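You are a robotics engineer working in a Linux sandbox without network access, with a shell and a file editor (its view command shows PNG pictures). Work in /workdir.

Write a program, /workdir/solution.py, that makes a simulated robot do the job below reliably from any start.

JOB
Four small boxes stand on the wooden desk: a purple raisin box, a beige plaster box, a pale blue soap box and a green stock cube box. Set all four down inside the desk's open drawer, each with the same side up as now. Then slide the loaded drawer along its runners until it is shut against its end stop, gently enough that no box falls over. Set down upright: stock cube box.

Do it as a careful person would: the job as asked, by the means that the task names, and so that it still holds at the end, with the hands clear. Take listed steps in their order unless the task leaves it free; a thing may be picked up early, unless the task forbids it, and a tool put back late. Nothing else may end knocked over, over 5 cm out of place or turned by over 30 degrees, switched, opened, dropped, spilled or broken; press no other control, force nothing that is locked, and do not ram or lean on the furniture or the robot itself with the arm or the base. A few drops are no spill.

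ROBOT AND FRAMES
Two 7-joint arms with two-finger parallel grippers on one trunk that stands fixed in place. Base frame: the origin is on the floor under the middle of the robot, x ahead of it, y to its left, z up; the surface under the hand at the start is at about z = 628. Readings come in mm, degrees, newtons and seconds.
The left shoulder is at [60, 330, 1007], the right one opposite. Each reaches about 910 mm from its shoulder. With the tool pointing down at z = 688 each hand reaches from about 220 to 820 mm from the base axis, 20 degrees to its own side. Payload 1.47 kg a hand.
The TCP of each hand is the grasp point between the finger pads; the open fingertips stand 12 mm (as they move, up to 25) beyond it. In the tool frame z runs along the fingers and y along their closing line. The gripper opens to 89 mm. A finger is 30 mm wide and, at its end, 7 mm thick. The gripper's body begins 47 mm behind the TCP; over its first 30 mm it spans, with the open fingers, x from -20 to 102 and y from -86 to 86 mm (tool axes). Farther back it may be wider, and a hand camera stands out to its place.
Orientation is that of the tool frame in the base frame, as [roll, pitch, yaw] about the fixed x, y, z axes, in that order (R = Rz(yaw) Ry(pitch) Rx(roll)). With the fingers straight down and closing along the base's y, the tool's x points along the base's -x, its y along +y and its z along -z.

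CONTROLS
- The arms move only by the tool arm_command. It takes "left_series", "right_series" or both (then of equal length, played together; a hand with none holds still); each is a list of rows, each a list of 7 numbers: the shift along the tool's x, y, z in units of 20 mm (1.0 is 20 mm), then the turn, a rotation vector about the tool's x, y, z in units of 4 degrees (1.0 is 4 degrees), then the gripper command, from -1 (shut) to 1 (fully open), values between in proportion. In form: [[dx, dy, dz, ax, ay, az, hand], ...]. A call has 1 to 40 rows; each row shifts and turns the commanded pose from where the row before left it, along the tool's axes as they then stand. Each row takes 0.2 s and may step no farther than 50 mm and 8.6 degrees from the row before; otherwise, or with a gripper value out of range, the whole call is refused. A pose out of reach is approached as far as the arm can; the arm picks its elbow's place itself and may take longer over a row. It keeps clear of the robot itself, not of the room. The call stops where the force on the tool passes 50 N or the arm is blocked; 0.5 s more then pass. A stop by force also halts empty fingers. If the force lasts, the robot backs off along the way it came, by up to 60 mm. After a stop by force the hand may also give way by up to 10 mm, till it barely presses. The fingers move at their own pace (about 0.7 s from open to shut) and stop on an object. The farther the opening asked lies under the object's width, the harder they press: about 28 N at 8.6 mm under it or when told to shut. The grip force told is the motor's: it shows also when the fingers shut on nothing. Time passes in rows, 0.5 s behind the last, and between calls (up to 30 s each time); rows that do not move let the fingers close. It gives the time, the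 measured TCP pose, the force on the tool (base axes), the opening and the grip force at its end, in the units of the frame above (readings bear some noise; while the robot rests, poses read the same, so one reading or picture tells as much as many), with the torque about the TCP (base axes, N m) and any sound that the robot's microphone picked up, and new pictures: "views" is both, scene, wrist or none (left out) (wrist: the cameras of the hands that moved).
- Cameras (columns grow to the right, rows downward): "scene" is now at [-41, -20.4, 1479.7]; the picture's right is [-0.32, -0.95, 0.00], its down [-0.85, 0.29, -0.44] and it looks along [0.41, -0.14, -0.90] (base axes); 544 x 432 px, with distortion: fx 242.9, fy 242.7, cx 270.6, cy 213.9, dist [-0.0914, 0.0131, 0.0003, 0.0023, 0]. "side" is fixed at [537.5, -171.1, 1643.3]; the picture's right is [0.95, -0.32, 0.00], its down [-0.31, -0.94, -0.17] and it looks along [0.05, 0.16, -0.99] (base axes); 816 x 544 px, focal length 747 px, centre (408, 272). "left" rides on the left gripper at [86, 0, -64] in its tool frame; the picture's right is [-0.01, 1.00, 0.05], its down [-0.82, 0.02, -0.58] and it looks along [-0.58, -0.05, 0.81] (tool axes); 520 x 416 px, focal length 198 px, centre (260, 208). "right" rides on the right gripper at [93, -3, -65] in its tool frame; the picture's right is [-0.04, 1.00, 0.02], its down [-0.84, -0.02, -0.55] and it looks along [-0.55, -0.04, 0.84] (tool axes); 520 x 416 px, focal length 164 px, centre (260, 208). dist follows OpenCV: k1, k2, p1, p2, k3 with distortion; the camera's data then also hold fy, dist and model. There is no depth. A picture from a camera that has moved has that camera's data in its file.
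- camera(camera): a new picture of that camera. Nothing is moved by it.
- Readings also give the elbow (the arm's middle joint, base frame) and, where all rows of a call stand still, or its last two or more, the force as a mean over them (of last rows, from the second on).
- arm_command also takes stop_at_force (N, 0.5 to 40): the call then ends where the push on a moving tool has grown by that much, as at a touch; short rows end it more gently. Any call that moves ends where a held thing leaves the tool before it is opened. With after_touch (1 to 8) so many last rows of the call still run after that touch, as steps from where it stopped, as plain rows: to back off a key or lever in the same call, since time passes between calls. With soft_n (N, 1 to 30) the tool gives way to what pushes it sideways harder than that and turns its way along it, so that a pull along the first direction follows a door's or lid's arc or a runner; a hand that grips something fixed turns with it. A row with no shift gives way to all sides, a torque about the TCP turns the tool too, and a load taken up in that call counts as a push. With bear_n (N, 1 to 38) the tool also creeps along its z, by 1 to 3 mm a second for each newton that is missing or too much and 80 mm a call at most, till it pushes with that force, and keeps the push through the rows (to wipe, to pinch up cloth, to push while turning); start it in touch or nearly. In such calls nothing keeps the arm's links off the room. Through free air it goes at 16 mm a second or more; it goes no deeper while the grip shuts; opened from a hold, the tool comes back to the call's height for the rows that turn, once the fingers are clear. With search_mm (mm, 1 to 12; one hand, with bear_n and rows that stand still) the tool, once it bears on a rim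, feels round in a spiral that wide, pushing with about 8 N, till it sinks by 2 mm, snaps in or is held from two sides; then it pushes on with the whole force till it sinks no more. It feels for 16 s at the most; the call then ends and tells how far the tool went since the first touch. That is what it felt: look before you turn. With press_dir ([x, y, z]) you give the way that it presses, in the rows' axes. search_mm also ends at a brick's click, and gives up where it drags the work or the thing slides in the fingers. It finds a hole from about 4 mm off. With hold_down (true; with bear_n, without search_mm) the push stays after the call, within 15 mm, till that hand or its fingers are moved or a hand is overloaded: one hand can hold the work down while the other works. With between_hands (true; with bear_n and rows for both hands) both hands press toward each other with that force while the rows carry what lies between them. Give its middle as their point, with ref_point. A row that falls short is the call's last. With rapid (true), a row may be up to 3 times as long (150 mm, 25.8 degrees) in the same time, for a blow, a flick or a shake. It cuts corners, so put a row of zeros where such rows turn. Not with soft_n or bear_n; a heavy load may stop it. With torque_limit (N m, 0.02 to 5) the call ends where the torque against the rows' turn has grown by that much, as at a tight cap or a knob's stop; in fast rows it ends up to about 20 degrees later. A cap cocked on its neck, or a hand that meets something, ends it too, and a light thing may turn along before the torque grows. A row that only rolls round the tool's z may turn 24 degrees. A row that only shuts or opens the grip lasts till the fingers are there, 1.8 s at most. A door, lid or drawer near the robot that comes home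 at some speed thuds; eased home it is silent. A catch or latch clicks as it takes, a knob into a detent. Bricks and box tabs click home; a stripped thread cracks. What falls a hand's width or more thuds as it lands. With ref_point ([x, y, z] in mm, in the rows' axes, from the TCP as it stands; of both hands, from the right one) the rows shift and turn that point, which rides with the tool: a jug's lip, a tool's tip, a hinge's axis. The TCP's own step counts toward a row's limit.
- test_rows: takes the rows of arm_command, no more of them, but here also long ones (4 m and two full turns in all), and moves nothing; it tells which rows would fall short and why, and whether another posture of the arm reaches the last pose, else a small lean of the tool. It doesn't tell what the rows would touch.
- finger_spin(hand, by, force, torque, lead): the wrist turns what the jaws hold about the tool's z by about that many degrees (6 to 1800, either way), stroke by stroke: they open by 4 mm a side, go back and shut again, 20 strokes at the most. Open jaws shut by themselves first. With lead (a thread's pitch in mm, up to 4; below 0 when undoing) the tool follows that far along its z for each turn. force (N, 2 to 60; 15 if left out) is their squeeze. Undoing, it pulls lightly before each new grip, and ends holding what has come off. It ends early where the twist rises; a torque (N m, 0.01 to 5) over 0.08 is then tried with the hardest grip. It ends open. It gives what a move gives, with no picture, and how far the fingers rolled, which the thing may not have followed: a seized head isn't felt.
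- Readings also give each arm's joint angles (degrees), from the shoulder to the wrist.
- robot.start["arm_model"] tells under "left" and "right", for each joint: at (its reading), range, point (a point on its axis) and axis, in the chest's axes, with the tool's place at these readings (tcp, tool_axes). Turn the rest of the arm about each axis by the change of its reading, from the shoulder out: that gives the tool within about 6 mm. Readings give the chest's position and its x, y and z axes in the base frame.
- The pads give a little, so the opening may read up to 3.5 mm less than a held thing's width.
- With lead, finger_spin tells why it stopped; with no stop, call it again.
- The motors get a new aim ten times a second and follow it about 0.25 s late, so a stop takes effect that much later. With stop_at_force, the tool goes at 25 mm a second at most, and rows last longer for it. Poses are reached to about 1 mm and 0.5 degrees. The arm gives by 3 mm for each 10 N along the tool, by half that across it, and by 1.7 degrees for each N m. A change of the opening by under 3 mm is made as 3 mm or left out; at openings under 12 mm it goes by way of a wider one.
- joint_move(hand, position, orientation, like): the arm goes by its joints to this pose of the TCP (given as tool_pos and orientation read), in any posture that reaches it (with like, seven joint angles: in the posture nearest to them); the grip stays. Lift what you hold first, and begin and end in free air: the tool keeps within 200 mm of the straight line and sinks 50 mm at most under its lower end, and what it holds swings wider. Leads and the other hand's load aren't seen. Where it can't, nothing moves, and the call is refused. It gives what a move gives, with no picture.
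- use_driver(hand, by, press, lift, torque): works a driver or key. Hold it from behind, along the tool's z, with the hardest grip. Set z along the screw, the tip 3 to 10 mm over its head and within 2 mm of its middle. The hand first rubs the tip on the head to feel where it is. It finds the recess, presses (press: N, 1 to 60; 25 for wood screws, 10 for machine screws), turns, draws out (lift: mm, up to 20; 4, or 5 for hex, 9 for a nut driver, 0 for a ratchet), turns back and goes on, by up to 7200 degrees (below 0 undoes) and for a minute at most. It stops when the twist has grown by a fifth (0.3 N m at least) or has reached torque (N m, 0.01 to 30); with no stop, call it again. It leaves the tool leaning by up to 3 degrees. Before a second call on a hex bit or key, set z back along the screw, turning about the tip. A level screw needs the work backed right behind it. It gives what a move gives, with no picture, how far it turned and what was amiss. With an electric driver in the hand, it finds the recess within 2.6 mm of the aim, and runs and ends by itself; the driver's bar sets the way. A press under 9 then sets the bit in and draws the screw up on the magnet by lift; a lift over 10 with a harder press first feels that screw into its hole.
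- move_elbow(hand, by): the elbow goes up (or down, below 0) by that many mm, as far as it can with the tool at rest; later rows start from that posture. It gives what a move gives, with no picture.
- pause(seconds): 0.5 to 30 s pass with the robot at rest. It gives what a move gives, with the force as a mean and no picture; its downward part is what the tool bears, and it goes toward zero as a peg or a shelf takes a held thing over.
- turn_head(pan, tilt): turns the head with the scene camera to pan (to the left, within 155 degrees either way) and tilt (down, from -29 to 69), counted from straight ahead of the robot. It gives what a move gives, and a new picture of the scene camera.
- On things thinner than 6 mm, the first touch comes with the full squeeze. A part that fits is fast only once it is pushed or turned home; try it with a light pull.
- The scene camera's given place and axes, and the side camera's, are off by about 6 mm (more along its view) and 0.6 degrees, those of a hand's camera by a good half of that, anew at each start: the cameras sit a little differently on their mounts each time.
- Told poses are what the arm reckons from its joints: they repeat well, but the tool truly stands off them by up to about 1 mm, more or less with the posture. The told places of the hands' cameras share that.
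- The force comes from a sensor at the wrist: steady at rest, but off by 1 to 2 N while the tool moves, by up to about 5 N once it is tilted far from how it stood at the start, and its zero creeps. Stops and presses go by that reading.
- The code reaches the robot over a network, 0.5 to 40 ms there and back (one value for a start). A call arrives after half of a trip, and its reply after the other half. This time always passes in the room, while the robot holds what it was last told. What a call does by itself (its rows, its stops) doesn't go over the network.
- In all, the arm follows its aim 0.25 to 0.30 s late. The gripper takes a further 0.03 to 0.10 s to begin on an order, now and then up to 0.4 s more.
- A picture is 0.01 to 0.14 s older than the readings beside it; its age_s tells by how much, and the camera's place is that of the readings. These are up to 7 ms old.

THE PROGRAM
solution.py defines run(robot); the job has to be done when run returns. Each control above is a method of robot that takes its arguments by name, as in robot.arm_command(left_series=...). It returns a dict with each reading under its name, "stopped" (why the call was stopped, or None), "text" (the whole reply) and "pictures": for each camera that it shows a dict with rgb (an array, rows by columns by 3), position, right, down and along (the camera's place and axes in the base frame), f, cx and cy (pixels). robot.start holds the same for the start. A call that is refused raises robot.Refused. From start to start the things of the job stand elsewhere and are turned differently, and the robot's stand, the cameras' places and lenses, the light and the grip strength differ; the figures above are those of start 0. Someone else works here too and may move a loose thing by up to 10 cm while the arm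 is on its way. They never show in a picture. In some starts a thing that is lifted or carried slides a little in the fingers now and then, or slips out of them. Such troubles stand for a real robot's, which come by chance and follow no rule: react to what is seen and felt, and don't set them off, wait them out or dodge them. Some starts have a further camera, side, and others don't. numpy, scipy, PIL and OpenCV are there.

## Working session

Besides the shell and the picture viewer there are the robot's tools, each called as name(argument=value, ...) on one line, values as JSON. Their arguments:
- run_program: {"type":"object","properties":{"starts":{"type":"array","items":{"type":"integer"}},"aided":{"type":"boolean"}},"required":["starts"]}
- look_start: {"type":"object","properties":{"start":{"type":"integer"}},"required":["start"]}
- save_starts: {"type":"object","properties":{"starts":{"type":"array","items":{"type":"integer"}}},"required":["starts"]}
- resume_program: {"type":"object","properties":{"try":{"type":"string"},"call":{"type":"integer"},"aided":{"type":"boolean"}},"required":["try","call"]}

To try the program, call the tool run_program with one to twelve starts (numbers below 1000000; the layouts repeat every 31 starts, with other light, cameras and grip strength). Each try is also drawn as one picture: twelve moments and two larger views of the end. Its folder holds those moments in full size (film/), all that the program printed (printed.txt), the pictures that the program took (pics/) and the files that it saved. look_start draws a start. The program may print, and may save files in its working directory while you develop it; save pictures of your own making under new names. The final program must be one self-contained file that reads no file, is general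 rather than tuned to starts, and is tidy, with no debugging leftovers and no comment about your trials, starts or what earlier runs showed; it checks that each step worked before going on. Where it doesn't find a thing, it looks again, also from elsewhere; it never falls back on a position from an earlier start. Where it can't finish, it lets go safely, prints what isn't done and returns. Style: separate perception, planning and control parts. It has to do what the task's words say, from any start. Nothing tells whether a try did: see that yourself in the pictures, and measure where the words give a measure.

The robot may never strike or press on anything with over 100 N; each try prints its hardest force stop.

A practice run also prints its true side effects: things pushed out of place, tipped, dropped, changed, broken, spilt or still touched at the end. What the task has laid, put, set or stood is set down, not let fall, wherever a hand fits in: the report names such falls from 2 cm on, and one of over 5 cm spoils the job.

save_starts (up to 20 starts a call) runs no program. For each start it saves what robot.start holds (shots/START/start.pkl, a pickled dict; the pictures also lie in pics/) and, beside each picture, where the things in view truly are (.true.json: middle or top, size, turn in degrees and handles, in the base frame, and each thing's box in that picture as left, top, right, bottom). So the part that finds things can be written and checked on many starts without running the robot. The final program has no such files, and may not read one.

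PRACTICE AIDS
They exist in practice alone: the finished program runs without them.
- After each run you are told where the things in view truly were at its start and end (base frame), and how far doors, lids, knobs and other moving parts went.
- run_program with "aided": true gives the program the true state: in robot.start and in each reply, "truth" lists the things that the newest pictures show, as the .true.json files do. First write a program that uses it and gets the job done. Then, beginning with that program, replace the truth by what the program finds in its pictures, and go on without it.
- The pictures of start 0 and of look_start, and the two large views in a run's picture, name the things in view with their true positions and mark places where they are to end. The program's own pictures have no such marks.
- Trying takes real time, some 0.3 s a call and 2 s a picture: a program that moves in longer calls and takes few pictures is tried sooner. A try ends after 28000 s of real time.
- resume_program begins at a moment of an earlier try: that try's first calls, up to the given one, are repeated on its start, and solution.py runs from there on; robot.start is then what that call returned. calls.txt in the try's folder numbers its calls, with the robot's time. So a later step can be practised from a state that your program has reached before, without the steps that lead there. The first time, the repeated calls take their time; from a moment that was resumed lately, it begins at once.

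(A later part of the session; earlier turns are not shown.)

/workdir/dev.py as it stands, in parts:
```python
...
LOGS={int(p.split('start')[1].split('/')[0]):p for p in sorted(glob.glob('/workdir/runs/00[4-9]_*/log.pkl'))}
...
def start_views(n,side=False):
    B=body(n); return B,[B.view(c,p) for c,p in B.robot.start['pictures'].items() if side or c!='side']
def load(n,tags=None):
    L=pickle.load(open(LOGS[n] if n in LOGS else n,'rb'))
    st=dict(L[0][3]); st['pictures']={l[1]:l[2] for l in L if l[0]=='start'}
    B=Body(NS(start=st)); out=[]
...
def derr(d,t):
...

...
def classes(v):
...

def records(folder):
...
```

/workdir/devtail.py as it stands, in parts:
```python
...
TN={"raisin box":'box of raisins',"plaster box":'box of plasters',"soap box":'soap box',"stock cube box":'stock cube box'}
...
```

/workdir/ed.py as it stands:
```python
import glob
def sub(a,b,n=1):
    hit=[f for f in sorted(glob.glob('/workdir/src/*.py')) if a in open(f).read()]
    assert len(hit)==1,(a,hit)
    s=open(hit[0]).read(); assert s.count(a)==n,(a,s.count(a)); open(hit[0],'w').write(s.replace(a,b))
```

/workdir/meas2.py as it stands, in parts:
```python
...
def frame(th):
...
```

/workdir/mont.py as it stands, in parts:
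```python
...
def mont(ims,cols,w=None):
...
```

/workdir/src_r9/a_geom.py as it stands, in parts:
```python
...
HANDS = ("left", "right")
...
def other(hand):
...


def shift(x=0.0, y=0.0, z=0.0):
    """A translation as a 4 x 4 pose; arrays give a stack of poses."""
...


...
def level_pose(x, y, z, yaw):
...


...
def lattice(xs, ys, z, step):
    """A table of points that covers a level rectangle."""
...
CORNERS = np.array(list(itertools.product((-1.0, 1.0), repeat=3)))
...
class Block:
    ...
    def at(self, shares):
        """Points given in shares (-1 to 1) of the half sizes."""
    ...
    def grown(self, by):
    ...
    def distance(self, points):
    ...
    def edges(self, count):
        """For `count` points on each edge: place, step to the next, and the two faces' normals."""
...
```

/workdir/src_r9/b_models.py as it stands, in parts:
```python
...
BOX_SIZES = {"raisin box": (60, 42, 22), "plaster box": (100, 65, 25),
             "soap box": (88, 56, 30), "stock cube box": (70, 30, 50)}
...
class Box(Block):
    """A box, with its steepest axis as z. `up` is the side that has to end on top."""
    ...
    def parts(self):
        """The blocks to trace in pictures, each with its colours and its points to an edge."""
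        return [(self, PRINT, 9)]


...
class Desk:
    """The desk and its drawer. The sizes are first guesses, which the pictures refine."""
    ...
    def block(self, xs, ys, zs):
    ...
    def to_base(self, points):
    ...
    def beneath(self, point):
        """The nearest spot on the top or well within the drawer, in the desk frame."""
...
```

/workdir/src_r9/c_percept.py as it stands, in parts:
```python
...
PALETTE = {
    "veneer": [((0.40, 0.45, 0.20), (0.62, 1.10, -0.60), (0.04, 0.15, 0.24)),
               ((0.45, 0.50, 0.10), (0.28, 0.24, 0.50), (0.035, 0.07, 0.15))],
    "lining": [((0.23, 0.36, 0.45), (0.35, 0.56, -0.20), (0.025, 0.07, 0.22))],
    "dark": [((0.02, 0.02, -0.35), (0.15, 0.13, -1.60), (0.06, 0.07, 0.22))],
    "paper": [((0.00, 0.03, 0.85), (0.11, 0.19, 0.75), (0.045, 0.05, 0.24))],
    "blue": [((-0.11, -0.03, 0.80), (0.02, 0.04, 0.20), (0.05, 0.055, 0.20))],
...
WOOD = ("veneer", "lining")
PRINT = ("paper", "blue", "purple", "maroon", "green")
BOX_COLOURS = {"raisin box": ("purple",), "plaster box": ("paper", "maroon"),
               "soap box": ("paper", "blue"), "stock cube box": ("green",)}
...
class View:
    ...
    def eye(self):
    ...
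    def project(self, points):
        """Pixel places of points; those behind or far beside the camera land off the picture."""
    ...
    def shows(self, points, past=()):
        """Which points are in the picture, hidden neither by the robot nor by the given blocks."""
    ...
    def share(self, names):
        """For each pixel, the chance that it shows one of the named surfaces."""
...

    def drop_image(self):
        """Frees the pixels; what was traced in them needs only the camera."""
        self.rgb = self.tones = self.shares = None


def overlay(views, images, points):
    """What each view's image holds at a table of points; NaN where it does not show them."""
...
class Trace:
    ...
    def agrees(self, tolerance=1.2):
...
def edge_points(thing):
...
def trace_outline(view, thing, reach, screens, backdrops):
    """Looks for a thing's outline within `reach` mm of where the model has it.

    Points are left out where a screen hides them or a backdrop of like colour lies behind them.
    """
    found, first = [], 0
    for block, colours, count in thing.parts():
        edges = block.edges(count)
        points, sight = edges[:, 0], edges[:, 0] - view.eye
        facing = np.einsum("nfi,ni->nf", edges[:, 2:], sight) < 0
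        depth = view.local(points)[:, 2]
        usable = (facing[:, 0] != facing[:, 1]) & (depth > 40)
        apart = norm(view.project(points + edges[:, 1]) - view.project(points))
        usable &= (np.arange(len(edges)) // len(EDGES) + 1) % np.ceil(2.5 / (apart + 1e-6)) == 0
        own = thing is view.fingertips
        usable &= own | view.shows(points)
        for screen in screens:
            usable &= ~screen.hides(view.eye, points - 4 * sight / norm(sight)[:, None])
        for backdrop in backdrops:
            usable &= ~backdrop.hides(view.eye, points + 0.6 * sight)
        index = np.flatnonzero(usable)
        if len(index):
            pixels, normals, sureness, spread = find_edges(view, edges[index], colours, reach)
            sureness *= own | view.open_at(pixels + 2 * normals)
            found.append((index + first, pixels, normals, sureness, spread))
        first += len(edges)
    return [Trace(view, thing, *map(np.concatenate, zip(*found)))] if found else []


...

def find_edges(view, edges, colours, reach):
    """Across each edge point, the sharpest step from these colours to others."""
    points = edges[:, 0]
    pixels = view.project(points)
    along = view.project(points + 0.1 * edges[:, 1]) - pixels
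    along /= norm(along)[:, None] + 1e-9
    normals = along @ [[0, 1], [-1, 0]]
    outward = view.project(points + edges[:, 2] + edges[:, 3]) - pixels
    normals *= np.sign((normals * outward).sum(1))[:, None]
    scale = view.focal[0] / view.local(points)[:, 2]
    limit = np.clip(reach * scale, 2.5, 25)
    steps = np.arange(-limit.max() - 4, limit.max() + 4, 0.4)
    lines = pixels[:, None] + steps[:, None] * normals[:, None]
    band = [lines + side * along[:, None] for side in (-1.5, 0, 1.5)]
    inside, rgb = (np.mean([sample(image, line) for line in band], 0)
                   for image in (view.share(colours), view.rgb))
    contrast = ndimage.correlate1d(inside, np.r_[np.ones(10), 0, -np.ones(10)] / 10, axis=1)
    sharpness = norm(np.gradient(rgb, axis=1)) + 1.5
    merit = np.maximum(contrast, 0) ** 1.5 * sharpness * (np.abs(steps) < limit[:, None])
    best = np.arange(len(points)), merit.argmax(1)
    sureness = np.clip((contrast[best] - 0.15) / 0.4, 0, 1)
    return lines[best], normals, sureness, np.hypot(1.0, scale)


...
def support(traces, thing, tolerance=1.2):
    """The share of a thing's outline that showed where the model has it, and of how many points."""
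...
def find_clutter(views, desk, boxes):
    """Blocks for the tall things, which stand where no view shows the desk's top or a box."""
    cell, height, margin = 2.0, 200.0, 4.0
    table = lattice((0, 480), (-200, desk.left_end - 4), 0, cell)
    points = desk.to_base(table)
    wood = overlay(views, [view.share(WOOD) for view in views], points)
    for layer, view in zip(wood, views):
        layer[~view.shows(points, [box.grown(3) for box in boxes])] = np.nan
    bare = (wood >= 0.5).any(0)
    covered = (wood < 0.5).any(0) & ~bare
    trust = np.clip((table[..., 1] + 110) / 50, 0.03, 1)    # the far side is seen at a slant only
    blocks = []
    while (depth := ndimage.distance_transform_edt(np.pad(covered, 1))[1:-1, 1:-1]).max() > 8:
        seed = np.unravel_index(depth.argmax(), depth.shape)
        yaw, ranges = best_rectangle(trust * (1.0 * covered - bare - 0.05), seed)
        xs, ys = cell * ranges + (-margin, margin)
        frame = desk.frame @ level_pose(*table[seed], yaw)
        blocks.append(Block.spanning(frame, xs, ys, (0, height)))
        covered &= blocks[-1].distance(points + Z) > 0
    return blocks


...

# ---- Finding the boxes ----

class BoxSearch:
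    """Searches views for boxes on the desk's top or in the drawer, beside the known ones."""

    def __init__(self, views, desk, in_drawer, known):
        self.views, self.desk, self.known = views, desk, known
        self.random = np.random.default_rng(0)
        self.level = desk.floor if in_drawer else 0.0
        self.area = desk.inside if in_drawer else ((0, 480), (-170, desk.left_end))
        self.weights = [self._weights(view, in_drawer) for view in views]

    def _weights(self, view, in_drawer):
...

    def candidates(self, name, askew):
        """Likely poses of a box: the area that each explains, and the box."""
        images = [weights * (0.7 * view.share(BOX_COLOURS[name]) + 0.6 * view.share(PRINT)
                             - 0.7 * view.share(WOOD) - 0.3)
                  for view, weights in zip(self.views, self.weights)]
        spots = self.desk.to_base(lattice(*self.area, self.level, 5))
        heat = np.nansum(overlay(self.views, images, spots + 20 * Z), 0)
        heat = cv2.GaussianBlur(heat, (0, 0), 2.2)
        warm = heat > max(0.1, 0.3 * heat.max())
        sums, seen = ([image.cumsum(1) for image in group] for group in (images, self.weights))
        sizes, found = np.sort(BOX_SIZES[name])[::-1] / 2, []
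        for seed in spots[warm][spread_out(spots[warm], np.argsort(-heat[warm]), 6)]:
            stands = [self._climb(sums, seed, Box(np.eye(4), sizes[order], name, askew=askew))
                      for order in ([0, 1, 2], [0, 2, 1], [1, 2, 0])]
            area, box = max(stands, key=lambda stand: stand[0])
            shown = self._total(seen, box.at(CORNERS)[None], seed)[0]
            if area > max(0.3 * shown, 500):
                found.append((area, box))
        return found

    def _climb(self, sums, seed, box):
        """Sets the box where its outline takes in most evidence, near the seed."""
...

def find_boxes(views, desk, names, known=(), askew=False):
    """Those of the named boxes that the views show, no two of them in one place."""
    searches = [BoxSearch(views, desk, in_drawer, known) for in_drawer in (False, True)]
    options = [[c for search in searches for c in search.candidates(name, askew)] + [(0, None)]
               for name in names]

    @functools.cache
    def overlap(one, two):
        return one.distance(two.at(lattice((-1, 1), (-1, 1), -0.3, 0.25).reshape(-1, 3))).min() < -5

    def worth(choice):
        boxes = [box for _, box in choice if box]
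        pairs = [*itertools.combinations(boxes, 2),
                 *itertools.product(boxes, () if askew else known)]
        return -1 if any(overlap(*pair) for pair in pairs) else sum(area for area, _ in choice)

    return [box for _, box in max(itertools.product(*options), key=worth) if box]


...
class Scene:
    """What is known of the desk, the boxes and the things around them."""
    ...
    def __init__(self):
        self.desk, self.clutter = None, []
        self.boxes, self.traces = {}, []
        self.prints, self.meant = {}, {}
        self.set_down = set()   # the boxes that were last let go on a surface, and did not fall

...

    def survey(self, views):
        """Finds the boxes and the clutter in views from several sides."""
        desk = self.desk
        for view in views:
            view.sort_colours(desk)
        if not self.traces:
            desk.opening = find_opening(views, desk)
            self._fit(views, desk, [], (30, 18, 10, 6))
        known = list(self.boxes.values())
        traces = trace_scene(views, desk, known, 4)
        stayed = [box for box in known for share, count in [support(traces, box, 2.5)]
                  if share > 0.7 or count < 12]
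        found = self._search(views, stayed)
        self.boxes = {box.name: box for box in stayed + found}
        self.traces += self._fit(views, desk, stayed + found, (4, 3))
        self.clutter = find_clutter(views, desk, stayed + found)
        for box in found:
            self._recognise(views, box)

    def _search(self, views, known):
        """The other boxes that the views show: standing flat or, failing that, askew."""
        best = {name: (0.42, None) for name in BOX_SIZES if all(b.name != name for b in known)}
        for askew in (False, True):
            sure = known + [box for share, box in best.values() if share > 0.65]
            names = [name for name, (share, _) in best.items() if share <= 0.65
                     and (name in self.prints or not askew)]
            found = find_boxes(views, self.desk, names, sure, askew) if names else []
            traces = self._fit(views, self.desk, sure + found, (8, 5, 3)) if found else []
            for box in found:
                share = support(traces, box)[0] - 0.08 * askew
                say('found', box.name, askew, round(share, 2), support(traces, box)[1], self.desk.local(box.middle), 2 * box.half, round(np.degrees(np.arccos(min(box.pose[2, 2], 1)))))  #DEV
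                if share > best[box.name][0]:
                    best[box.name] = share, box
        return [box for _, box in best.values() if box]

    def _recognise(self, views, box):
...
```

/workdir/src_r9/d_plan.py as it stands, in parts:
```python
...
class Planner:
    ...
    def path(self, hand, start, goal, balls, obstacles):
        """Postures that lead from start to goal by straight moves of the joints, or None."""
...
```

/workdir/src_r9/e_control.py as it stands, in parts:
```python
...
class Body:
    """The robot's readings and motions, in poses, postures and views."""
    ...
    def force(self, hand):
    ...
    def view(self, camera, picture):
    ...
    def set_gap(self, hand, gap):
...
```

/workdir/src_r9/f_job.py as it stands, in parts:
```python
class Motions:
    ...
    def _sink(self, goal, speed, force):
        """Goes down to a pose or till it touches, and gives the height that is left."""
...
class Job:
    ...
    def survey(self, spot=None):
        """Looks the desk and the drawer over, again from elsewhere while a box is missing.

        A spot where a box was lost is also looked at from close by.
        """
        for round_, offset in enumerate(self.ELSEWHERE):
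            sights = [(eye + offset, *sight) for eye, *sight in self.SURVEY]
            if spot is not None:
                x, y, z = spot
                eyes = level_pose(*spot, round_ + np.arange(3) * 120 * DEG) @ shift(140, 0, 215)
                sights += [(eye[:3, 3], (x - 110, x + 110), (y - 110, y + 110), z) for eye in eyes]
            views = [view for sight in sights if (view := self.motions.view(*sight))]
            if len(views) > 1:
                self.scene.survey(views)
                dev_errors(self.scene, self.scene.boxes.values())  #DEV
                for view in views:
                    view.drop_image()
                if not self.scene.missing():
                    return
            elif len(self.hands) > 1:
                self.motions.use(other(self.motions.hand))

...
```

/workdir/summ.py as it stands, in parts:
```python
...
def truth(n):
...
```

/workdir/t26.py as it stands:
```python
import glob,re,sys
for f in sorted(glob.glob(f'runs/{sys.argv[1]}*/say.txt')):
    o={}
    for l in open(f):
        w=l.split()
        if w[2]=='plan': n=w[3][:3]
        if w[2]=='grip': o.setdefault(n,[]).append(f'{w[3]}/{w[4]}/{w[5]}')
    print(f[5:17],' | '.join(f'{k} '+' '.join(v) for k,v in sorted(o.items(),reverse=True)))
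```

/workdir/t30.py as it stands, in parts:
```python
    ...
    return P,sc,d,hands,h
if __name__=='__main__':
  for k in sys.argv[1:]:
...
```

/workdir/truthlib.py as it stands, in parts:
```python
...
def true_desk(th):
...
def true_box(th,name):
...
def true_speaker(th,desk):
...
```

```bash
cd /workdir && python t26.py 009 2>&1 | head -60
```

```text
009_start136 sto 25.9/29.4/16.2 | soa 56.2/56.0/22.1 | rai 41.0/42.0/26.8
009_start137 sto 65.5/68.5/15.7 | soa 55.9/56.3/25.1 | rai 41.2/41.5/24.2 | pla 62.4/64.0/18.6
009_start138 sto 27.9/29.7/25.4 | soa 56.0/56.4/26.5 | rai 41.2/41.6/21.3
009_start139 sto 25.3/29.6/15.2 24.9/27.9/21.4 | soa 56.1/56.2/27.7 | rai 41.1/42.7/27.1 | pla 62.5/65.2/17.4
009_start140 sto 65.5/69.2/15.8 | soa 55.9/56.0/22.9 | rai 41.2/41.9/26.8 | pla 62.4/64.2/24.6
009_start141 sto 24.8/29.3/14.6 24.5/27.4/20.9 | soa 56.1/55.7/25.4 | rai 58.9/60.2/26.9 | pla 62.0/65.0/16.8
009_start142 sto 27.3/29.2/25.9 | soa 56.0/56.0/23.4 | rai 41.3/42.2/26.8 | pla 63.3/64.7/26.5
009_start143 sto 26.4/29.3/21.0 | soa 56.4/57.1/24.3 | rai 41.2/42.9/24.2 41.2/43.0/24.1 | pla 63.2/65.5/21.0
009_start144 sto 26.5/29.5/16.8 | soa 55.9/56.2/22.9 | rai 41.2/42.3/27.1 | pla 63.9/64.9/24.0
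009_start145 sto 28.1/29.5/20.4 | soa 58.3/55.8/26.2 | rai 41.2/42.3/19.9 | pla 63.5/64.3/20.3
009_start148 rai 41.2/41.9/27.4
009_start154 sto 28.1/29.3/21.0 | soa 55.9/55.6/23.9 | rai 41.0/41.7/24.7 | pla 63.5/65.1/17.4
```

```bash
cd /workdir && python - <<'P'
import glob,re
for f in sorted(glob.glob('runs/00[5-9]*/say.txt')):
    for l in open(f):
        w=l.split()
        if w[2]=='plan': p=l.split(']',1)[1].strip(); c=float(re.search(r'cost ([\d.]+)',l).group(1))
        if w[2]=='grip': g=w[3:6]
        if w[2]=='set' and (c>4.5 or abs(float(g[0])-float(w[-1]))>.9): print(f[5:17],p,g,'->',l.split(']',1)[1].strip())
P
```

```text
006_start14/ plan plaster box left cost 8.0 tilt 45 room 9.3 gap 89 ['61.6', '64.0', '15.8'] -> set 2.8 [-0.2  0.4  0.7] 61.6
007_start101 plan stock cube box right cost 6.3 tilt 45 room 16.0 gap 61 ['26.8', '29.3', '17.0'] -> set 0.3 [ 2.3 -1.1  1.5] 26.8
007_start101 plan raisin box right cost 6.8 tilt 37 room 12.7 gap 89 ['60.3', '60.3', '17.0'] -> set 9.6 [ 2.2 -0.6  0. ] 60.3
008_start108 plan stock cube box left cost 5.0 tilt 36 room 9.8 gap 89 rolls ['65.2', '69.3', '17.0'] -> set 0.8 [0.3 0.6 1.6] 65.2
008_start121 plan stock cube box right cost 6.6 tilt 54 room 8.2 gap 86 rolls ['65.5', '69.0', '18.8'] -> set 6.6 [-0.8  0.   0.8] 65.5
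009_start144 plan plaster box right cost 6.8 tilt 16 room 10.2 gap 89 ['63.9', '64.9', '24.0'] -> set 10.6 [-0.5 -0.3  0.5] 63.7
009_start145 plan soap box right cost 5.9 tilt 22 room 13.9 gap 88 ['58.3', '55.8', '26.2'] -> set 8.6 [ 0.1 -0.2 -0.5] 58.3
```

```bash
cd /workdir && python - <<'P'
from ed import sub
sub('''    def holds(self, hand):
        """Whether something keeps the fingers from the opening that they were asked for."""
        return (self.gap(hand) > self.asked_gap[hand] + 2.5
                and self.reading[f"{hand}_grip_force"] > 6)
''','''    def grip_force(self, hand):
        return self.reading[f"{hand}_grip_force"]

    def holds(self, hand):
        """Whether the fingers press on something other than each other."""
        return self.grip_force(hand) > 2 and self.gap(hand) > 15
''')
sub('''    MOST_ROWS = 38
''','''    MOST_ROWS = 38
    GRIP_STIFFNESS = 2.5    # newtons for each mm that the opening lies under a carton's width
''')
sub('''    def _play(self, hand, rows, **limits):''','''    def squeeze(self, hand, width, force):
        """Shuts the fingers on a box of about this width, till they press with about this force."""
        gap, lacking = width, force
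        for _ in range(3):
            gap -= lacking / self.GRIP_STIFFNESS
            self.set_gap(hand, width + 4)   # the fingers cannot make small steps
            self.set_gap(hand, gap)
            lacking = force - self.grip_force(hand)
            if lacking < force / 4:
                break

    def _play(self, hand, rows, **limits):''')
sub('''body.set_gap(hand, grasp.width - 9)''','''body.squeeze(hand, grasp.width, GRIP_FORCES[box.name])''')
sub('''             "soap box": (88, 56, 30), "stock cube box": (70, 30, 50)}
''','''             "soap box": (88, 56, 30), "stock cube box": (70, 30, 50)}
# In newtons: the cartons that are not filled tight would be dented by more.
GRIP_FORCES = {"raisin box": 12, "plaster box": 8, "soap box": 15, "stock cube box": 8}
''')
sub('''self._sink(below, 7, 10)     # a box''','''self._sink(below, 7, 6)      # a box''')
sub('''        on_top = 1 < self._sink(shift(z=-8) @ reach.tool, 12, 3) < 15
''','''        on_top = 1 < self._sink(shift(z=-8) @ reach.tool, 7, 3) < 15
''')
P
cat > bench_make.py <<'P'
from dev import *
# compact benchmark: start reading + first survey views of every recorded run
import os
os.makedirs('v/bench',exist_ok=True)
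for f in sorted(glob.glob('runs/0*/rec.pkl')):
    f=f.split('/')[1]
    if os.path.exists(f'v/bench/{f}.pkl'): continue
    it=records(f); st=next(it)[2]; th={}; R=dict(st); out=[]
    def take(r):
        t=r.get('truth') or []
        for x in (t['things'] if isinstance(t,dict) else t): th[x['name']]=x
    take(st)
    if st['t']>1: continue
    for c,a,r in it:
        R.update(r); take(r)
        if c=='camera' and a['camera'] in HANDS: out.append((a['camera'],dict(R)))
        if len(out)==3: break
    if len(out)==3 and th: pickle.dump((st,out,th),open(f'v/bench/{f}.pkl','wb'))
P
python bench_make.py; ls v/bench | wc -l; du -sh v/bench; ls runs/005*/ | head -20; df -h /workdir | tail -1
```

```text
29
110M	v/bench
runs/005_start12/:
calls.txt
film
film.png
log.pkl
pics
printed.txt
say.txt
solution.py

runs/005_start13/:
calls.txt
film
film.png
log.pkl
pics
printed.txt
say.txt
solution.py

/dev/vda        252G  3.0G   79G   4% /
```

```bash
cd /workdir && cat > bench.py <<'P'
from dev import *
def cases(sel=None):
    for f in sorted(glob.glob('v/bench/*.pkl')):
        k=f.split('start')[1][:-4]
        if sel and k not in sel: continue
        st,out,th=pickle.load(open(f,'rb')); yield k,st,[(c,r['pictures'][c],r) for c,r in out],th
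    for n in LOGS:
        k=f'L{n}'
        if sel and k not in sel: continue
        L=pickle.load(open(LOGS[n],'rb')); st=dict(L[0][3]); st['pictures']={l[1]:l[2] for l in L if l[0]=='start'}
        yield k,st,[(c,p,r) for tag,c,p,r,th in L if c in HANDS and tag!='start'][:3],truth(n)
def views_of(st,shots,tint=lambda p:p):
    st=dict(st,pictures={c:tint(p) for c,p in st['pictures'].items()})
    B=Body(NS(start=st)); V=[]
    for c,p,r in shots: B.reading.update(r); V.append(B.view(c,tint(p)))
    return B,V
def report(sc,th):
    o=[]; bad=False
    for n in TN:
        t=true_box(th,n); b=sc.boxes.get(n)
        e=99 if b is None else cdist(b.at(CORNERS),t.at(CORNERS)).min(1).max()
        s=support(sc.traces,b)[0] if b else 0
        bad|=e>5; o.append(f'{n[:3]} {e:4.1f}/{s:.2f}')
    sp=true_speaker(th,true_desk(th)); d=sc.desk
    T=d.to_base(lattice((0,400),(-60,270),20,4)); ins=sp.distance(T)<0
    cov=np.any([c.distance(T)<0 for c in sc.clutter],0) if sc.clutter else np.zeros_like(ins)
    false=(cov&(sp.distance(T)>15)).sum()*16; miss=(ins&~cov).sum()*16
    bad|=false>2500 or miss>300
    return bad,' '.join(o)+f' clutter {len(sc.clutter)} false {false} miss {miss} desk {np.abs(derr(d,true_desk(th))).max():.1f}'
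def tinter(seed):
    if not seed: return lambda p:p
    r=np.random.default_rng(seed); w=r.uniform(-.16,.16); g=np.exp(np.array([w*.6,0,-w])+r.normal(size=3)*.025)*np.exp(r.uniform(-.35,.2)); bl=r.uniform(.1,.7)
    def f(p):
        im=cv2.GaussianBlur(np.float32(p['rgb']),(0,0),bl)*g+r.normal(size=np.shape(p['rgb']))*2
        return dict(p,rgb=np.clip(im,0,255).astype(np.uint8))
    f.g=g
    return f
if __name__=='__main__':
    seeds=[int(x) for x in sys.argv[1].split(',')]; sel=sys.argv[2:]; nb=n=0
    for k,st,shots,th in cases(sel):
        for seed in seeds:
            tint=tinter(seed and seed*1000+int(k.strip('L'))); B,V=views_of(st,shots,tint); sc=Scene(); t0=time.time()
            t=true_desk(th); r=np.random.default_rng(seed); sc.desk=Desk(t.frame@level_pose(*r.normal(size=3)*(4,4,5),r.normal()*.01),t.opening)
            sc.survey(V); bad,o=report(sc,th); nb+=bad; n+=1
            if bad or sel or len(seeds)==1 and not seeds[0]: print(f'{k:4s} {seed} {"BAD" if bad else "   "} {o} {time.time()-t0:.0f}s',np.round(getattr(tint,'g',0),2).tolist(),flush=True)
    print('bad',nb,'of',n)
P
export OMP_NUM_THREADS=1 OPENBLAS_NUM_THREADS=1; (python bench.py 0 > v/b0.txt 2>&1 &  python bench.py 1 > v/b1.txt 2>&1; wait); cat v/b0.txt v/b1.txt
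```

```text
14   0     rai  1.9/0.87 pla  1.4/0.85 soa  0.8/0.90 sto  1.3/0.90 clutter 1 false 0 miss 16 desk 1.3 2s 0
19   0     rai  0.8/0.87 pla  1.7/1.00 soa  1.4/0.95 sto  1.7/0.96 clutter 1 false 0 miss 64 desk 1.6 2s 0
26   0     rai  1.5/0.85 pla  2.5/0.86 soa  2.3/0.77 sto  1.9/0.97 clutter 1 false 0 miss 0 desk 1.5 2s 0
100  0     rai  1.7/0.93 pla  1.9/0.91 soa  2.1/0.86 sto  1.0/0.75 clutter 2 false 0 miss 240 desk 1.6 2s 0
101  0     rai  2.0/0.97 pla  1.5/0.86 soa  1.9/0.84 sto  1.8/0.92 clutter 1 false 0 miss 96 desk 1.2 2s 0
102  0     rai  2.6/0.56 pla  1.6/0.77 soa  1.8/0.78 sto  1.8/0.72 clutter 2 false 0 miss 96 desk 0.8 2s 0
103  0 BAD rai  1.0/0.93 pla  1.4/0.83 soa  1.6/0.92 sto  1.0/0.91 clutter 1 false 0 miss 560 desk 1.6 2s 0
104  0     rai  1.7/0.97 pla  1.2/0.73 soa  1.3/0.79 sto  1.9/0.89 clutter 1 false 0 miss 32 desk 1.0 2s 0
93   0     rai  4.3/0.93 pla  3.3/0.93 soa  4.1/0.92 sto  4.7/0.80 clutter 1 false 0 miss 0 desk 2.8 2s 0
94   0     rai  0.7/0.99 pla  1.2/0.98 soa  1.5/0.80 sto  1.1/0.86 clutter 1 false 0 miss 112 desk 2.9 2s 0
95   0     rai  2.1/0.81 pla  1.9/0.88 soa  1.9/0.93 sto  1.7/0.90 clutter 1 false 0 miss 256 desk 1.7 2s 0
96   0     rai  0.6/0.78 pla  1.8/0.79 soa  1.4/0.80 sto  1.5/0.86 clutter 1 false 0 miss 0 desk 0.8 2s 0
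97   0     rai  1.8/0.82 pla  1.5/0.73 soa  1.5/0.91 sto  1.3/0.90 clutter 1 false 0 miss 48 desk 0.7 2s 0
98   0 BAD rai  0.9/0.72 pla  0.9/0.66 soa  0.7/0.77 sto  1.2/0.79 clutter 1 false 0 miss 352 desk 1.4 2s 0
99   0 BAD rai  2.0/0.88 pla  2.8/0.86 soa  1.9/0.94 sto  1.1/0.89 clutter 1 false 0 miss 432 desk 0.4 2s 0
108  0     rai  1.4/0.88 pla  2.1/0.82 soa  1.6/0.88 sto  1.9/0.83 clutter 1 false 0 miss 160 desk 1.5 2s 0
121  0     rai  2.0/0.80 pla  3.7/0.72 soa  2.2/0.76 sto  1.8/0.95 clutter 1 false 0 miss 0 desk 1.9 2s 0
136  0 BAD rai  1.3/0.75 pla 99.0/0.00 soa  1.3/0.95 sto  0.7/0.99 clutter 1 false 0 miss 368 desk 0.7 2s 0
137  0     rai  1.3/0.95 pla  1.9/0.77 soa  0.9/0.90 sto  1.8/0.92 clutter 1 false 0 miss 80 desk 1.3 2s 0
138  0     rai  1.4/0.78 pla  1.0/0.89 soa  0.8/0.83 sto  0.9/0.78 clutter 1 false 0 miss 272 desk 1.3 2s 0
139  0     rai  2.4/0.89 pla  2.6/0.89 soa  2.0/0.82 sto  2.2/0.78 clutter 1 false 0 miss 64 desk 1.8 2s 0
140  0     rai  1.7/0.88 pla  1.6/0.82 soa  2.3/0.93 sto  3.0/0.95 clutter 1 false 0 miss 48 desk 0.4 2s 0
141  0 BAD rai 27.0/0.48 pla  0.8/0.74 soa  0.9/0.90 sto  0.9/0.93 clutter 2 false 0 miss 96 desk 4.5 2s 0
142  0     rai  0.8/0.93 pla  1.9/0.79 soa  1.2/0.85 sto  1.1/0.95 clutter 1 false 0 miss 256 desk 1.0 2s 0
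143  0     rai  1.4/0.88 pla  1.7/1.00 soa  1.3/0.91 sto  1.8/0.90 clutter 1 false 0 miss 224 desk 0.6 2s 0
144  0 BAD rai  0.9/0.97 pla  0.9/1.00 soa  1.5/0.86 sto  1.4/0.85 clutter 1 false 0 miss 368 desk 1.1 2s 0
145  0     rai  1.1/0.84 pla  0.9/0.80 soa  1.1/0.88 sto  1.2/0.83 clutter 1 false 0 miss 48 desk 0.8 2s 0
148  0 BAD rai  1.0/0.46 pla  1.4/0.77 soa  1.1/0.76 sto  2.2/0.90 clutter 2 false 5776 miss 0 desk 0.7 2s 0
154  0     rai  2.9/0.89 pla  1.4/0.93 soa  0.8/0.83 sto  1.4/0.82 clutter 2 false 0 miss 144 desk 3.6 2s 0
L0   0     rai  1.2/0.96 pla  2.3/0.84 soa  1.8/0.93 sto  1.6/0.95 clutter 1 false 0 miss 96 desk 1.3 2s 0
L11  0     rai  1.0/0.94 pla  1.7/0.71 soa  1.2/0.76 sto  2.5/0.88 clutter 1 false 0 miss 0 desk 1.6 2s 0
L21  0     rai  0.8/0.84 pla  1.1/0.75 soa  1.3/0.87 sto  2.0/0.76 clutter 1 false 0 miss 0 desk 2.8 2s 0
L12  0 BAD rai  2.1/0.82 pla  1.1/0.88 soa  1.1/0.86 sto  1.3/0.90 clutter 2 false 0 miss 368 desk 0.9 2s 0
L13  0     rai  1.0/0.86 pla  1.3/0.79 soa  1.4/0.90 sto  1.9/0.77 clutter 1 false 0 miss 48 desk 0.8 2s 0
L14  0 BAD rai  1.9/0.89 pla  1.6/0.87 soa  1.1/0.91 sto  1.4/0.90 clutter 1 false 0 miss 304 desk 1.3 2s 0
L17  0     rai  2.4/0.79 pla  1.4/0.62 soa  1.9/0.82 sto  2.2/0.89 clutter 1 false 0 miss 0 desk 0.8 2s 0
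L19  0     rai  0.8/0.85 pla  1.5/0.99 soa  1.2/0.97 sto  1.5/0.99 clutter 1 false 0 miss 0 desk 0.6 2s 0
L24  0     rai  1.5/0.95 pla  1.3/0.94 soa  1.5/0.97 sto  1.4/0.96 clutter 1 false 0 miss 0 desk 0.7 2s 0
L25  0     rai  2.8/0.80 pla  2.4/0.74 soa  2.7/0.78 sto  3.2/0.81 clutter 1 false 0 miss 64 desk 3.0 2s 0
L3   0 BAD rai  1.0/0.84 pla  2.2/0.89 soa  2.0/0.83 sto  1.7/0.75 clutter 2 false 0 miss 512 desk 0.6 2s 0
L8   0     rai  2.2/0.89 pla  1.0/0.84 soa  1.3/0.92 sto  1.7/0.97 clutter 1 false 0 miss 64 desk 2.5 2s 0
L9   0     rai  2.5/0.80 pla  1.4/0.82 soa  2.2/0.97 sto  2.3/0.93 clutter 1 false 0 miss 80 desk 4.8 2s 0
bad 10 of 42
96   1 BAD rai  0.5/0.73 pla 99.0/0.00 soa  1.2/0.83 sto  1.6/0.88 clutter 1 false 0 miss 448 desk 1.5 1s [1.08, 1.07, 0.87]
99   1 BAD rai  2.3/0.85 pla  1.4/0.83 soa  2.5/0.81 sto  0.8/0.89 clutter 1 false 0 miss 400 desk 0.6 2s [0.88, 0.94, 1.13]
136  1 BAD rai  1.1/0.75 pla 99.0/0.00 soa  0.9/0.97 sto  0.6/0.99 clutter 1 false 0 miss 384 desk 0.8 2s [0.94, 0.87, 0.7]
141  1 BAD rai 26.7/0.48 pla  1.0/0.67 soa  1.3/0.85 sto  1.1/0.90 clutter 2 false 0 miss 80 desk 4.2 2s [0.69, 0.72, 0.82]
144  1 BAD rai  0.9/0.96 pla  0.9/0.94 soa  1.8/0.85 sto  1.4/0.78 clutter 1 false 0 miss 400 desk 1.1 2s [0.76, 0.71, 0.67]
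L12  1 BAD rai  2.2/0.81 pla  1.1/0.85 soa  1.0/0.88 sto  1.0/0.91 clutter 2 false 0 miss 384 desk 0.7 2s [0.89, 0.96, 0.93]
L14  1 BAD rai  1.8/0.87 pla  1.6/0.87 soa  1.0/0.90 sto  1.3/0.90 clutter 1 false 0 miss 304 desk 1.2 2s [0.91, 0.94, 0.94]
L3   1 BAD rai  1.5/0.81 pla  2.3/0.99 soa  2.1/0.72 sto  1.9/0.77 clutter 2 false 0 miss 528 desk 0.8 2s [1.0, 1.03, 1.17]
bad 8 of 42
```

```bash
cd /workdir && sed -i 's/miss>300/miss>700/' bench.py && cat > t33.py <<'P'
from bench import *
M=[]
for a in sys.argv[1:]:
    k,name,*seed=a.split(':'); name=[x for x in TN if x.startswith(name)][0]; seed=int(seed[0]) if seed else 0
    k,st,shots,th=next(cases([k])); B,V=views_of(st,shots,tinter(seed and seed*1000+int(k.strip('L')))); sc=Scene(); t=true_desk(th); sc.desk=Desk(t.frame,t.opening); sc.survey(V)
    for v in V:
        b=true_box(th,name); f=sc.boxes.get(name)
        p=v.project(b.at(CORNERS)); c=p.mean(0); r=max(np.abs(p-c).max()*1.5,25); z=110/r
        A=np.float32([[z,0,110-z*c[0]],[0,z,110-z*c[1]]])
        im,cl=(cv2.warpAffine(x,A,(220,220),flags=cv2.INTER_CUBIC) for x in (bgr(v),classes(v)))
        for t in sc.traces:
            if t.view is v and t.thing is f:
                for q,ok in zip(v.project(edge_points(f)[t.index]),t.agrees()): cv2.circle(im,tuple((z*(q-c)+110).astype(int).tolist()),1,(0,255,0) if ok else (0,0,255),-1)
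        cv2.putText(im,a,(4,14),0,.45,(0,255,255),1); M+=[im,cl]
cv2.imwrite('v/a.png',mont(M,6))
P
python t33.py 136:pla 141:rai 148:rai 102:rai L17:pla
```

```text
(no output)
```

View /workdir/v/a.png

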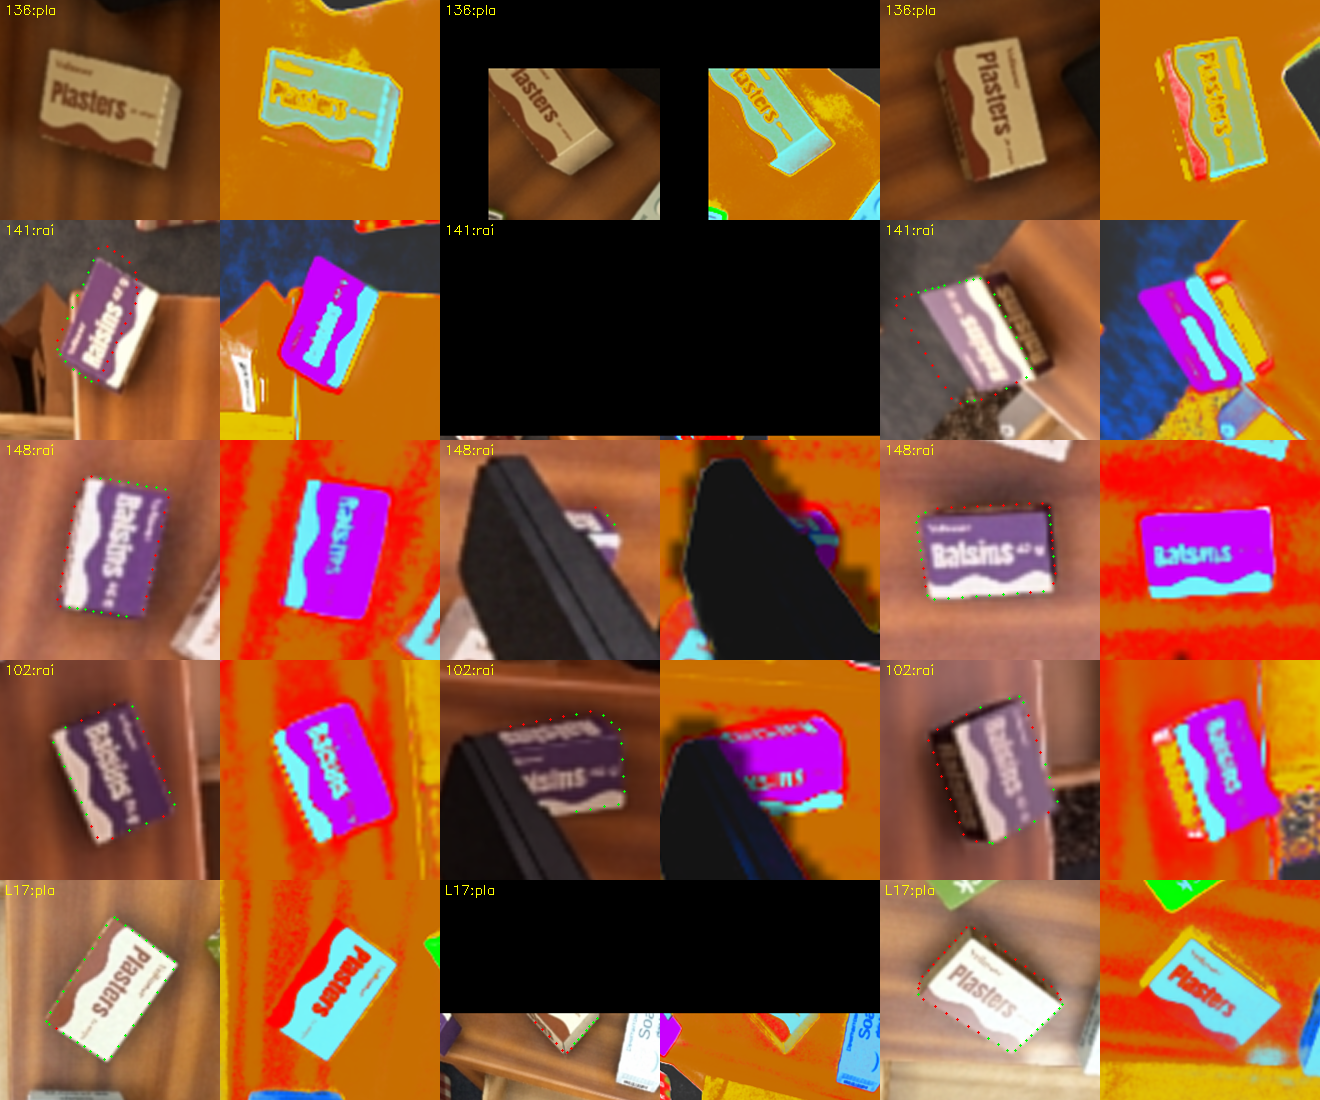

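```bash
cd /workdir && python - <<'P'
from ed import sub
sub('''        """The blocks to trace in pictures, each with its colours and its points to an edge."""
        return [(self, PRINT, 9)]
''','''        """The blocks to trace in pictures, with their colours (if plain) and points to an edge."""
        return [(self, None, 9)]
''')
sub('''    def drop_image(self):''','''    def _silhouette(self, block):
        outline = cv2.convexHull(np.int32(self.project(block.at(CORNERS)).round()))
        filled = cv2.fillConvexPoly(np.zeros(self.size[::-1], np.uint8), outline, 1)
        return filled * cv2.resize(np.uint8(self.unmasked), tuple(self.size)) > 0

    def figure(self, block):
        """For each pixel, the chance that it shows the block, by the tones in it and around it."""
        steps = np.clip((self.tones - (-0.5, -0.8, 2.2)) / (0.05, 0.08, 0.11), 0, 31).astype(int)
        bins = steps @ (32 * 32, 32, 1)
        within = self._silhouette(block.grown(-1))
        around = self._silhouette(block.grown(14)) & ~self._silhouette(block.grown(1))
        counts = [np.bincount(bins[part], minlength=32 ** 3) / (part.sum() + 1)
                  for part in (within, around)]
        inner, outer = (ndimage.gaussian_filter(c.reshape(32, 32, 32), 0.8) + 2e-5 for c in counts)
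        return np.float32(inner / (inner + outer)).ravel()[bins]

    def drop_image(self):''')
sub('''            pixels, normals, sureness, spread = find_edges(view, edges[index], colours, reach)
''','''            figure = view.share(colours) if colours else view.figure(block)
            pixels, normals, sureness, spread = find_edges(view, edges[index], figure, reach)
''')
sub('''def find_edges(view, edges, colours, reach):
    """Across each edge point, the sharpest step from these colours to others."""''','''def find_edges(view, edges, figure, reach):
    """Across each edge point, the sharpest step from the figure to its ground."""''')
sub('''for image in (view.share(colours), view.rgb))''','''for image in (figure, view.rgb))''')
sub('''(0.11, 0.19, 0.75), (0.045, 0.05, 0.24))],''','''(0.13, 0.30, 0.80), (0.05, 0.07, 0.22))],''')
sub('''    wood = overlay(views, [view.share(WOOD) for view in views], points)
''','''    glossy = WOOD + ("maroon",)     # where the top mirrors the light, it turns pink
    wood = overlay(views, [view.share(glossy) for view in views], points)
''')
P
cat >> bench.py <<'P'
P
cat > bsum.py <<'P'
import sys,re,numpy as np
for f in sys.argv[1:]:
    a=np.array([[list(map(float,x)) for x in re.findall(r'([\d.]+)/([\d.]+)',l)] for l in open(f) if '/' in l])
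    e=a[...,0]; s=a[...,1]; ok=e<9
    print(f,len(a),'err mean %.2f p95 %.1f'%(e[ok].mean(),np.percentile(e[ok],95)),'support',np.percentile(s[ok],[0,2,10,50]).round(2),'lost',(~ok).sum())
    for l in open(f):
        if 'BAD' in l: print(l.rstrip())
P
sed -i 's/if bad or sel or len(seeds)==1 and not seeds\[0\]: print/print/' bench.py; python bsum.py v/b0.txt | head -1
export OMP_NUM_THREADS=1 OPENBLAS_NUM_THREADS=1; (python bench.py 0 > v/b0.txt 2>&1 &  python bench.py 1 > v/b1.txt 2>&1; wait); python bsum.py v/b0.txt v/b1.txt
```

```text
v/b0.txt 42 err mean 1.65 p95 2.8 support [0.46 0.68 0.76 0.87] lost 2
v/b0.txt 42 err mean 1.52 p95 2.6 support [0.78 0.82 0.88 0.97] lost 1
141  0 BAD rai 25.1/0.46 pla  0.8/0.89 soa  0.6/0.98 sto  1.0/1.00 clutter 2 false 0 miss 128 desk 4.3 3s 0
v/b1.txt 42 err mean 1.54 p95 2.7 support [0.77 0.83 0.89 0.97] lost 2
136  1 BAD rai  0.8/0.77 pla 99.0/0.00 soa  1.0/0.97 sto  0.3/1.00 clutter 1 false 0 miss 384 desk 0.9 2s [0.94, 0.87, 0.7]
141  1 BAD rai 25.3/0.49 pla  0.8/0.90 soa  0.6/0.98 sto  1.2/1.00 clutter 2 false 0 miss 80 desk 4.0 3s [0.69, 0.72, 0.82]
```

```bash
cd /workdir && python - <<'P'
from ed import sub
sub('''        self.area = desk.inside if in_drawer else ((0, 480), (-170, desk.left_end))
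''','''        self.area = desk.inside if in_drawer else ((0, 480), (-170, desk.left_end))
        self.ground = WOOD if in_drawer else ("veneer",)
''')
sub('''    def candidates(self, name, askew):
        """Likely poses of a box: the area that each explains, and the box."""
        images = [weights * (0.7 * view.share(BOX_COLOURS[name]) + 0.6 * view.share(PRINT)
                             - 0.7 * view.share(WOOD) - 0.3)
''','''    def candidates(self, name, stands, askew):
        """Likely poses of a box: the area that each explains, and the box."""
        bright = [colour for colour in PALETTE if colour not in (*self.ground, "dark")]
        images = [weights * (0.7 * view.share(BOX_COLOURS[name]) + 0.6 * view.share(bright)
                             - 0.5 * view.share(self.ground) - 0.3)
''')
sub('''            stands = [self._climb(sums, seed, Box(np.eye(4), sizes[order], name, askew=askew))
                      for order in ([0, 1, 2], [0, 2, 1], [1, 2, 0])]
            area, box = max(stands, key=lambda stand: stand[0])
''','''            fits = [self._climb(sums, seed, Box(np.eye(4), sizes[stand], name, askew=askew))
                    for stand in stands]
            area, box = max(fits, key=lambda fit: fit[0])
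''')
sub('''if area > max(0.3 * shown, 500):''','''if area > max(0.15 * shown, 500):''')
sub('''PRINT = ("paper", "blue", "purple", "maroon", "green")
''','')
sub('''# ---- Finding the boxes ----

''','''# ---- Finding the boxes ----

STANDS = [0, 1, 2], [0, 2, 1], [1, 2, 0]    # flat, on edge, on end: the order of the sides


''')
sub('''def find_boxes(views, desk, names, known=(), askew=False):''','''def find_boxes(views, desk, names, known=(), stands=STANDS, askew=False):''')
sub('''    options = [[c for search in searches for c in search.candidates(name, askew)] + [(0, None)]
               for name in names]
''','''    options = [sum((search.candidates(name, stands, askew) for search in searches), [(0, None)])
               for name in names]
''')
sub('''    def survey(self, views):
        """Finds the boxes and the clutter in views from several sides."""''','''    def survey(self, views, least_share):
        """Finds the clutter, and the boxes that show this share of their outline, in some views."""''')
sub('''        found = self._search(views, stayed)
''','''        fits = self._search(views, stayed)
        found = [box for share, box in fits if share > least_share]
        self.doubtful = [box for _, box in fits if box not in found]
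''')
sub('''        self.boxes, self.traces = {}, []
''','''        self.boxes, self.doubtful, self.traces = {}, [], []
''')
sub('''        """The other boxes that the views show: standing flat or, failing that, askew."""
        best = {name: (0.42, None) for name in BOX_SIZES if all(b.name != name for b in known)}
        for askew in (False, True):
            sure = known + [box for share, box in best.values() if share > 0.65]
            names = [name for name, (share, _) in best.items() if share <= 0.65
                     and (name in self.prints or not askew)]
            found = find_boxes(views, self.desk, names, sure, askew) if names else []
''','''        """The best fits for the other boxes, each with the share of its outline that shows.

        Where the likeliest pose fits badly, each way to stand is tried, and then leaning.
        """
        best = {name: (0.3, None) for name in BOX_SIZES if all(b.name != name for b in known)}
        for stands, askew in [(STANDS, False), *(([s], False) for s in STANDS), (STANDS, True)]:
            sure = known + [box for share, box in best.values() if share > 0.8]
            names = [name for name, (share, _) in best.items() if share <= 0.8
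                     and (name in self.prints or not askew)]
            found = find_boxes(views, self.desk, names, sure, stands, askew) if names else []
''')
sub('''        return [box for _, box in best.values() if box]
''','''        return [(share, box) for share, box in best.values() if box]
''')
sub('''        A spot where a box was lost is also looked at from close by.
        """
        for round_, offset in enumerate(self.ELSEWHERE):
            sights = [(eye + offset, *sight) for eye, *sight in self.SURVEY]
''','''        A spot where a box was lost, or showed only doubtfully, is also looked at from close by.
        """
        for round_, offset in enumerate(self.ELSEWHERE):
            sights = [(eye + offset, *sight) for eye, *sight in self.SURVEY]
            if round_ and self.scene.doubtful:
                spot = self.scene.desk.beneath(self.scene.doubtful[0].middle)
''')
sub('''self.scene.survey(views)
''','''self.scene.survey(views, 0.74 - 0.08 * round_)
''')
P
sed -i 's/sc.survey(V)/sc.survey(V,.74)/' bench.py t33.py
export OMP_NUM_THREADS=1 OPENBLAS_NUM_THREADS=1; (python bench.py 0,2 > v/b0.txt 2>&1 &  python bench.py 1,3 > v/b1.txt 2>&1; wait); python bsum.py v/b0.txt v/b1.txt
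```

```text
v/b0.txt 84 err mean 1.56 p95 2.7 support [0.78 0.82 0.89 0.97] lost 0
103  2 BAD rai  1.2/0.97 pla  2.1/0.92 soa  1.8/0.97 sto  1.0/1.00 clutter 1 false 0 miss 704 desk 2.1 2s [0.93, 0.86, 0.73]
v/b1.txt 84 err mean 1.53 p95 2.6 support [0.75 0.83 0.88 0.97] lost 4
136  1 BAD rai  1.7/0.75 pla 161.9/0.91 soa 187.0/0.63 sto  1.4/1.00 clutter 1 false 0 miss 112 desk 1.6 4s [0.94, 0.87, 0.7]
136  3 BAD rai  1.2/0.78 pla 162.0/0.90 soa 186.3/0.62 sto  1.1/1.00 clutter 1 false 0 miss 384 desk 1.2 4s [0.96, 0.92, 0.78]
```

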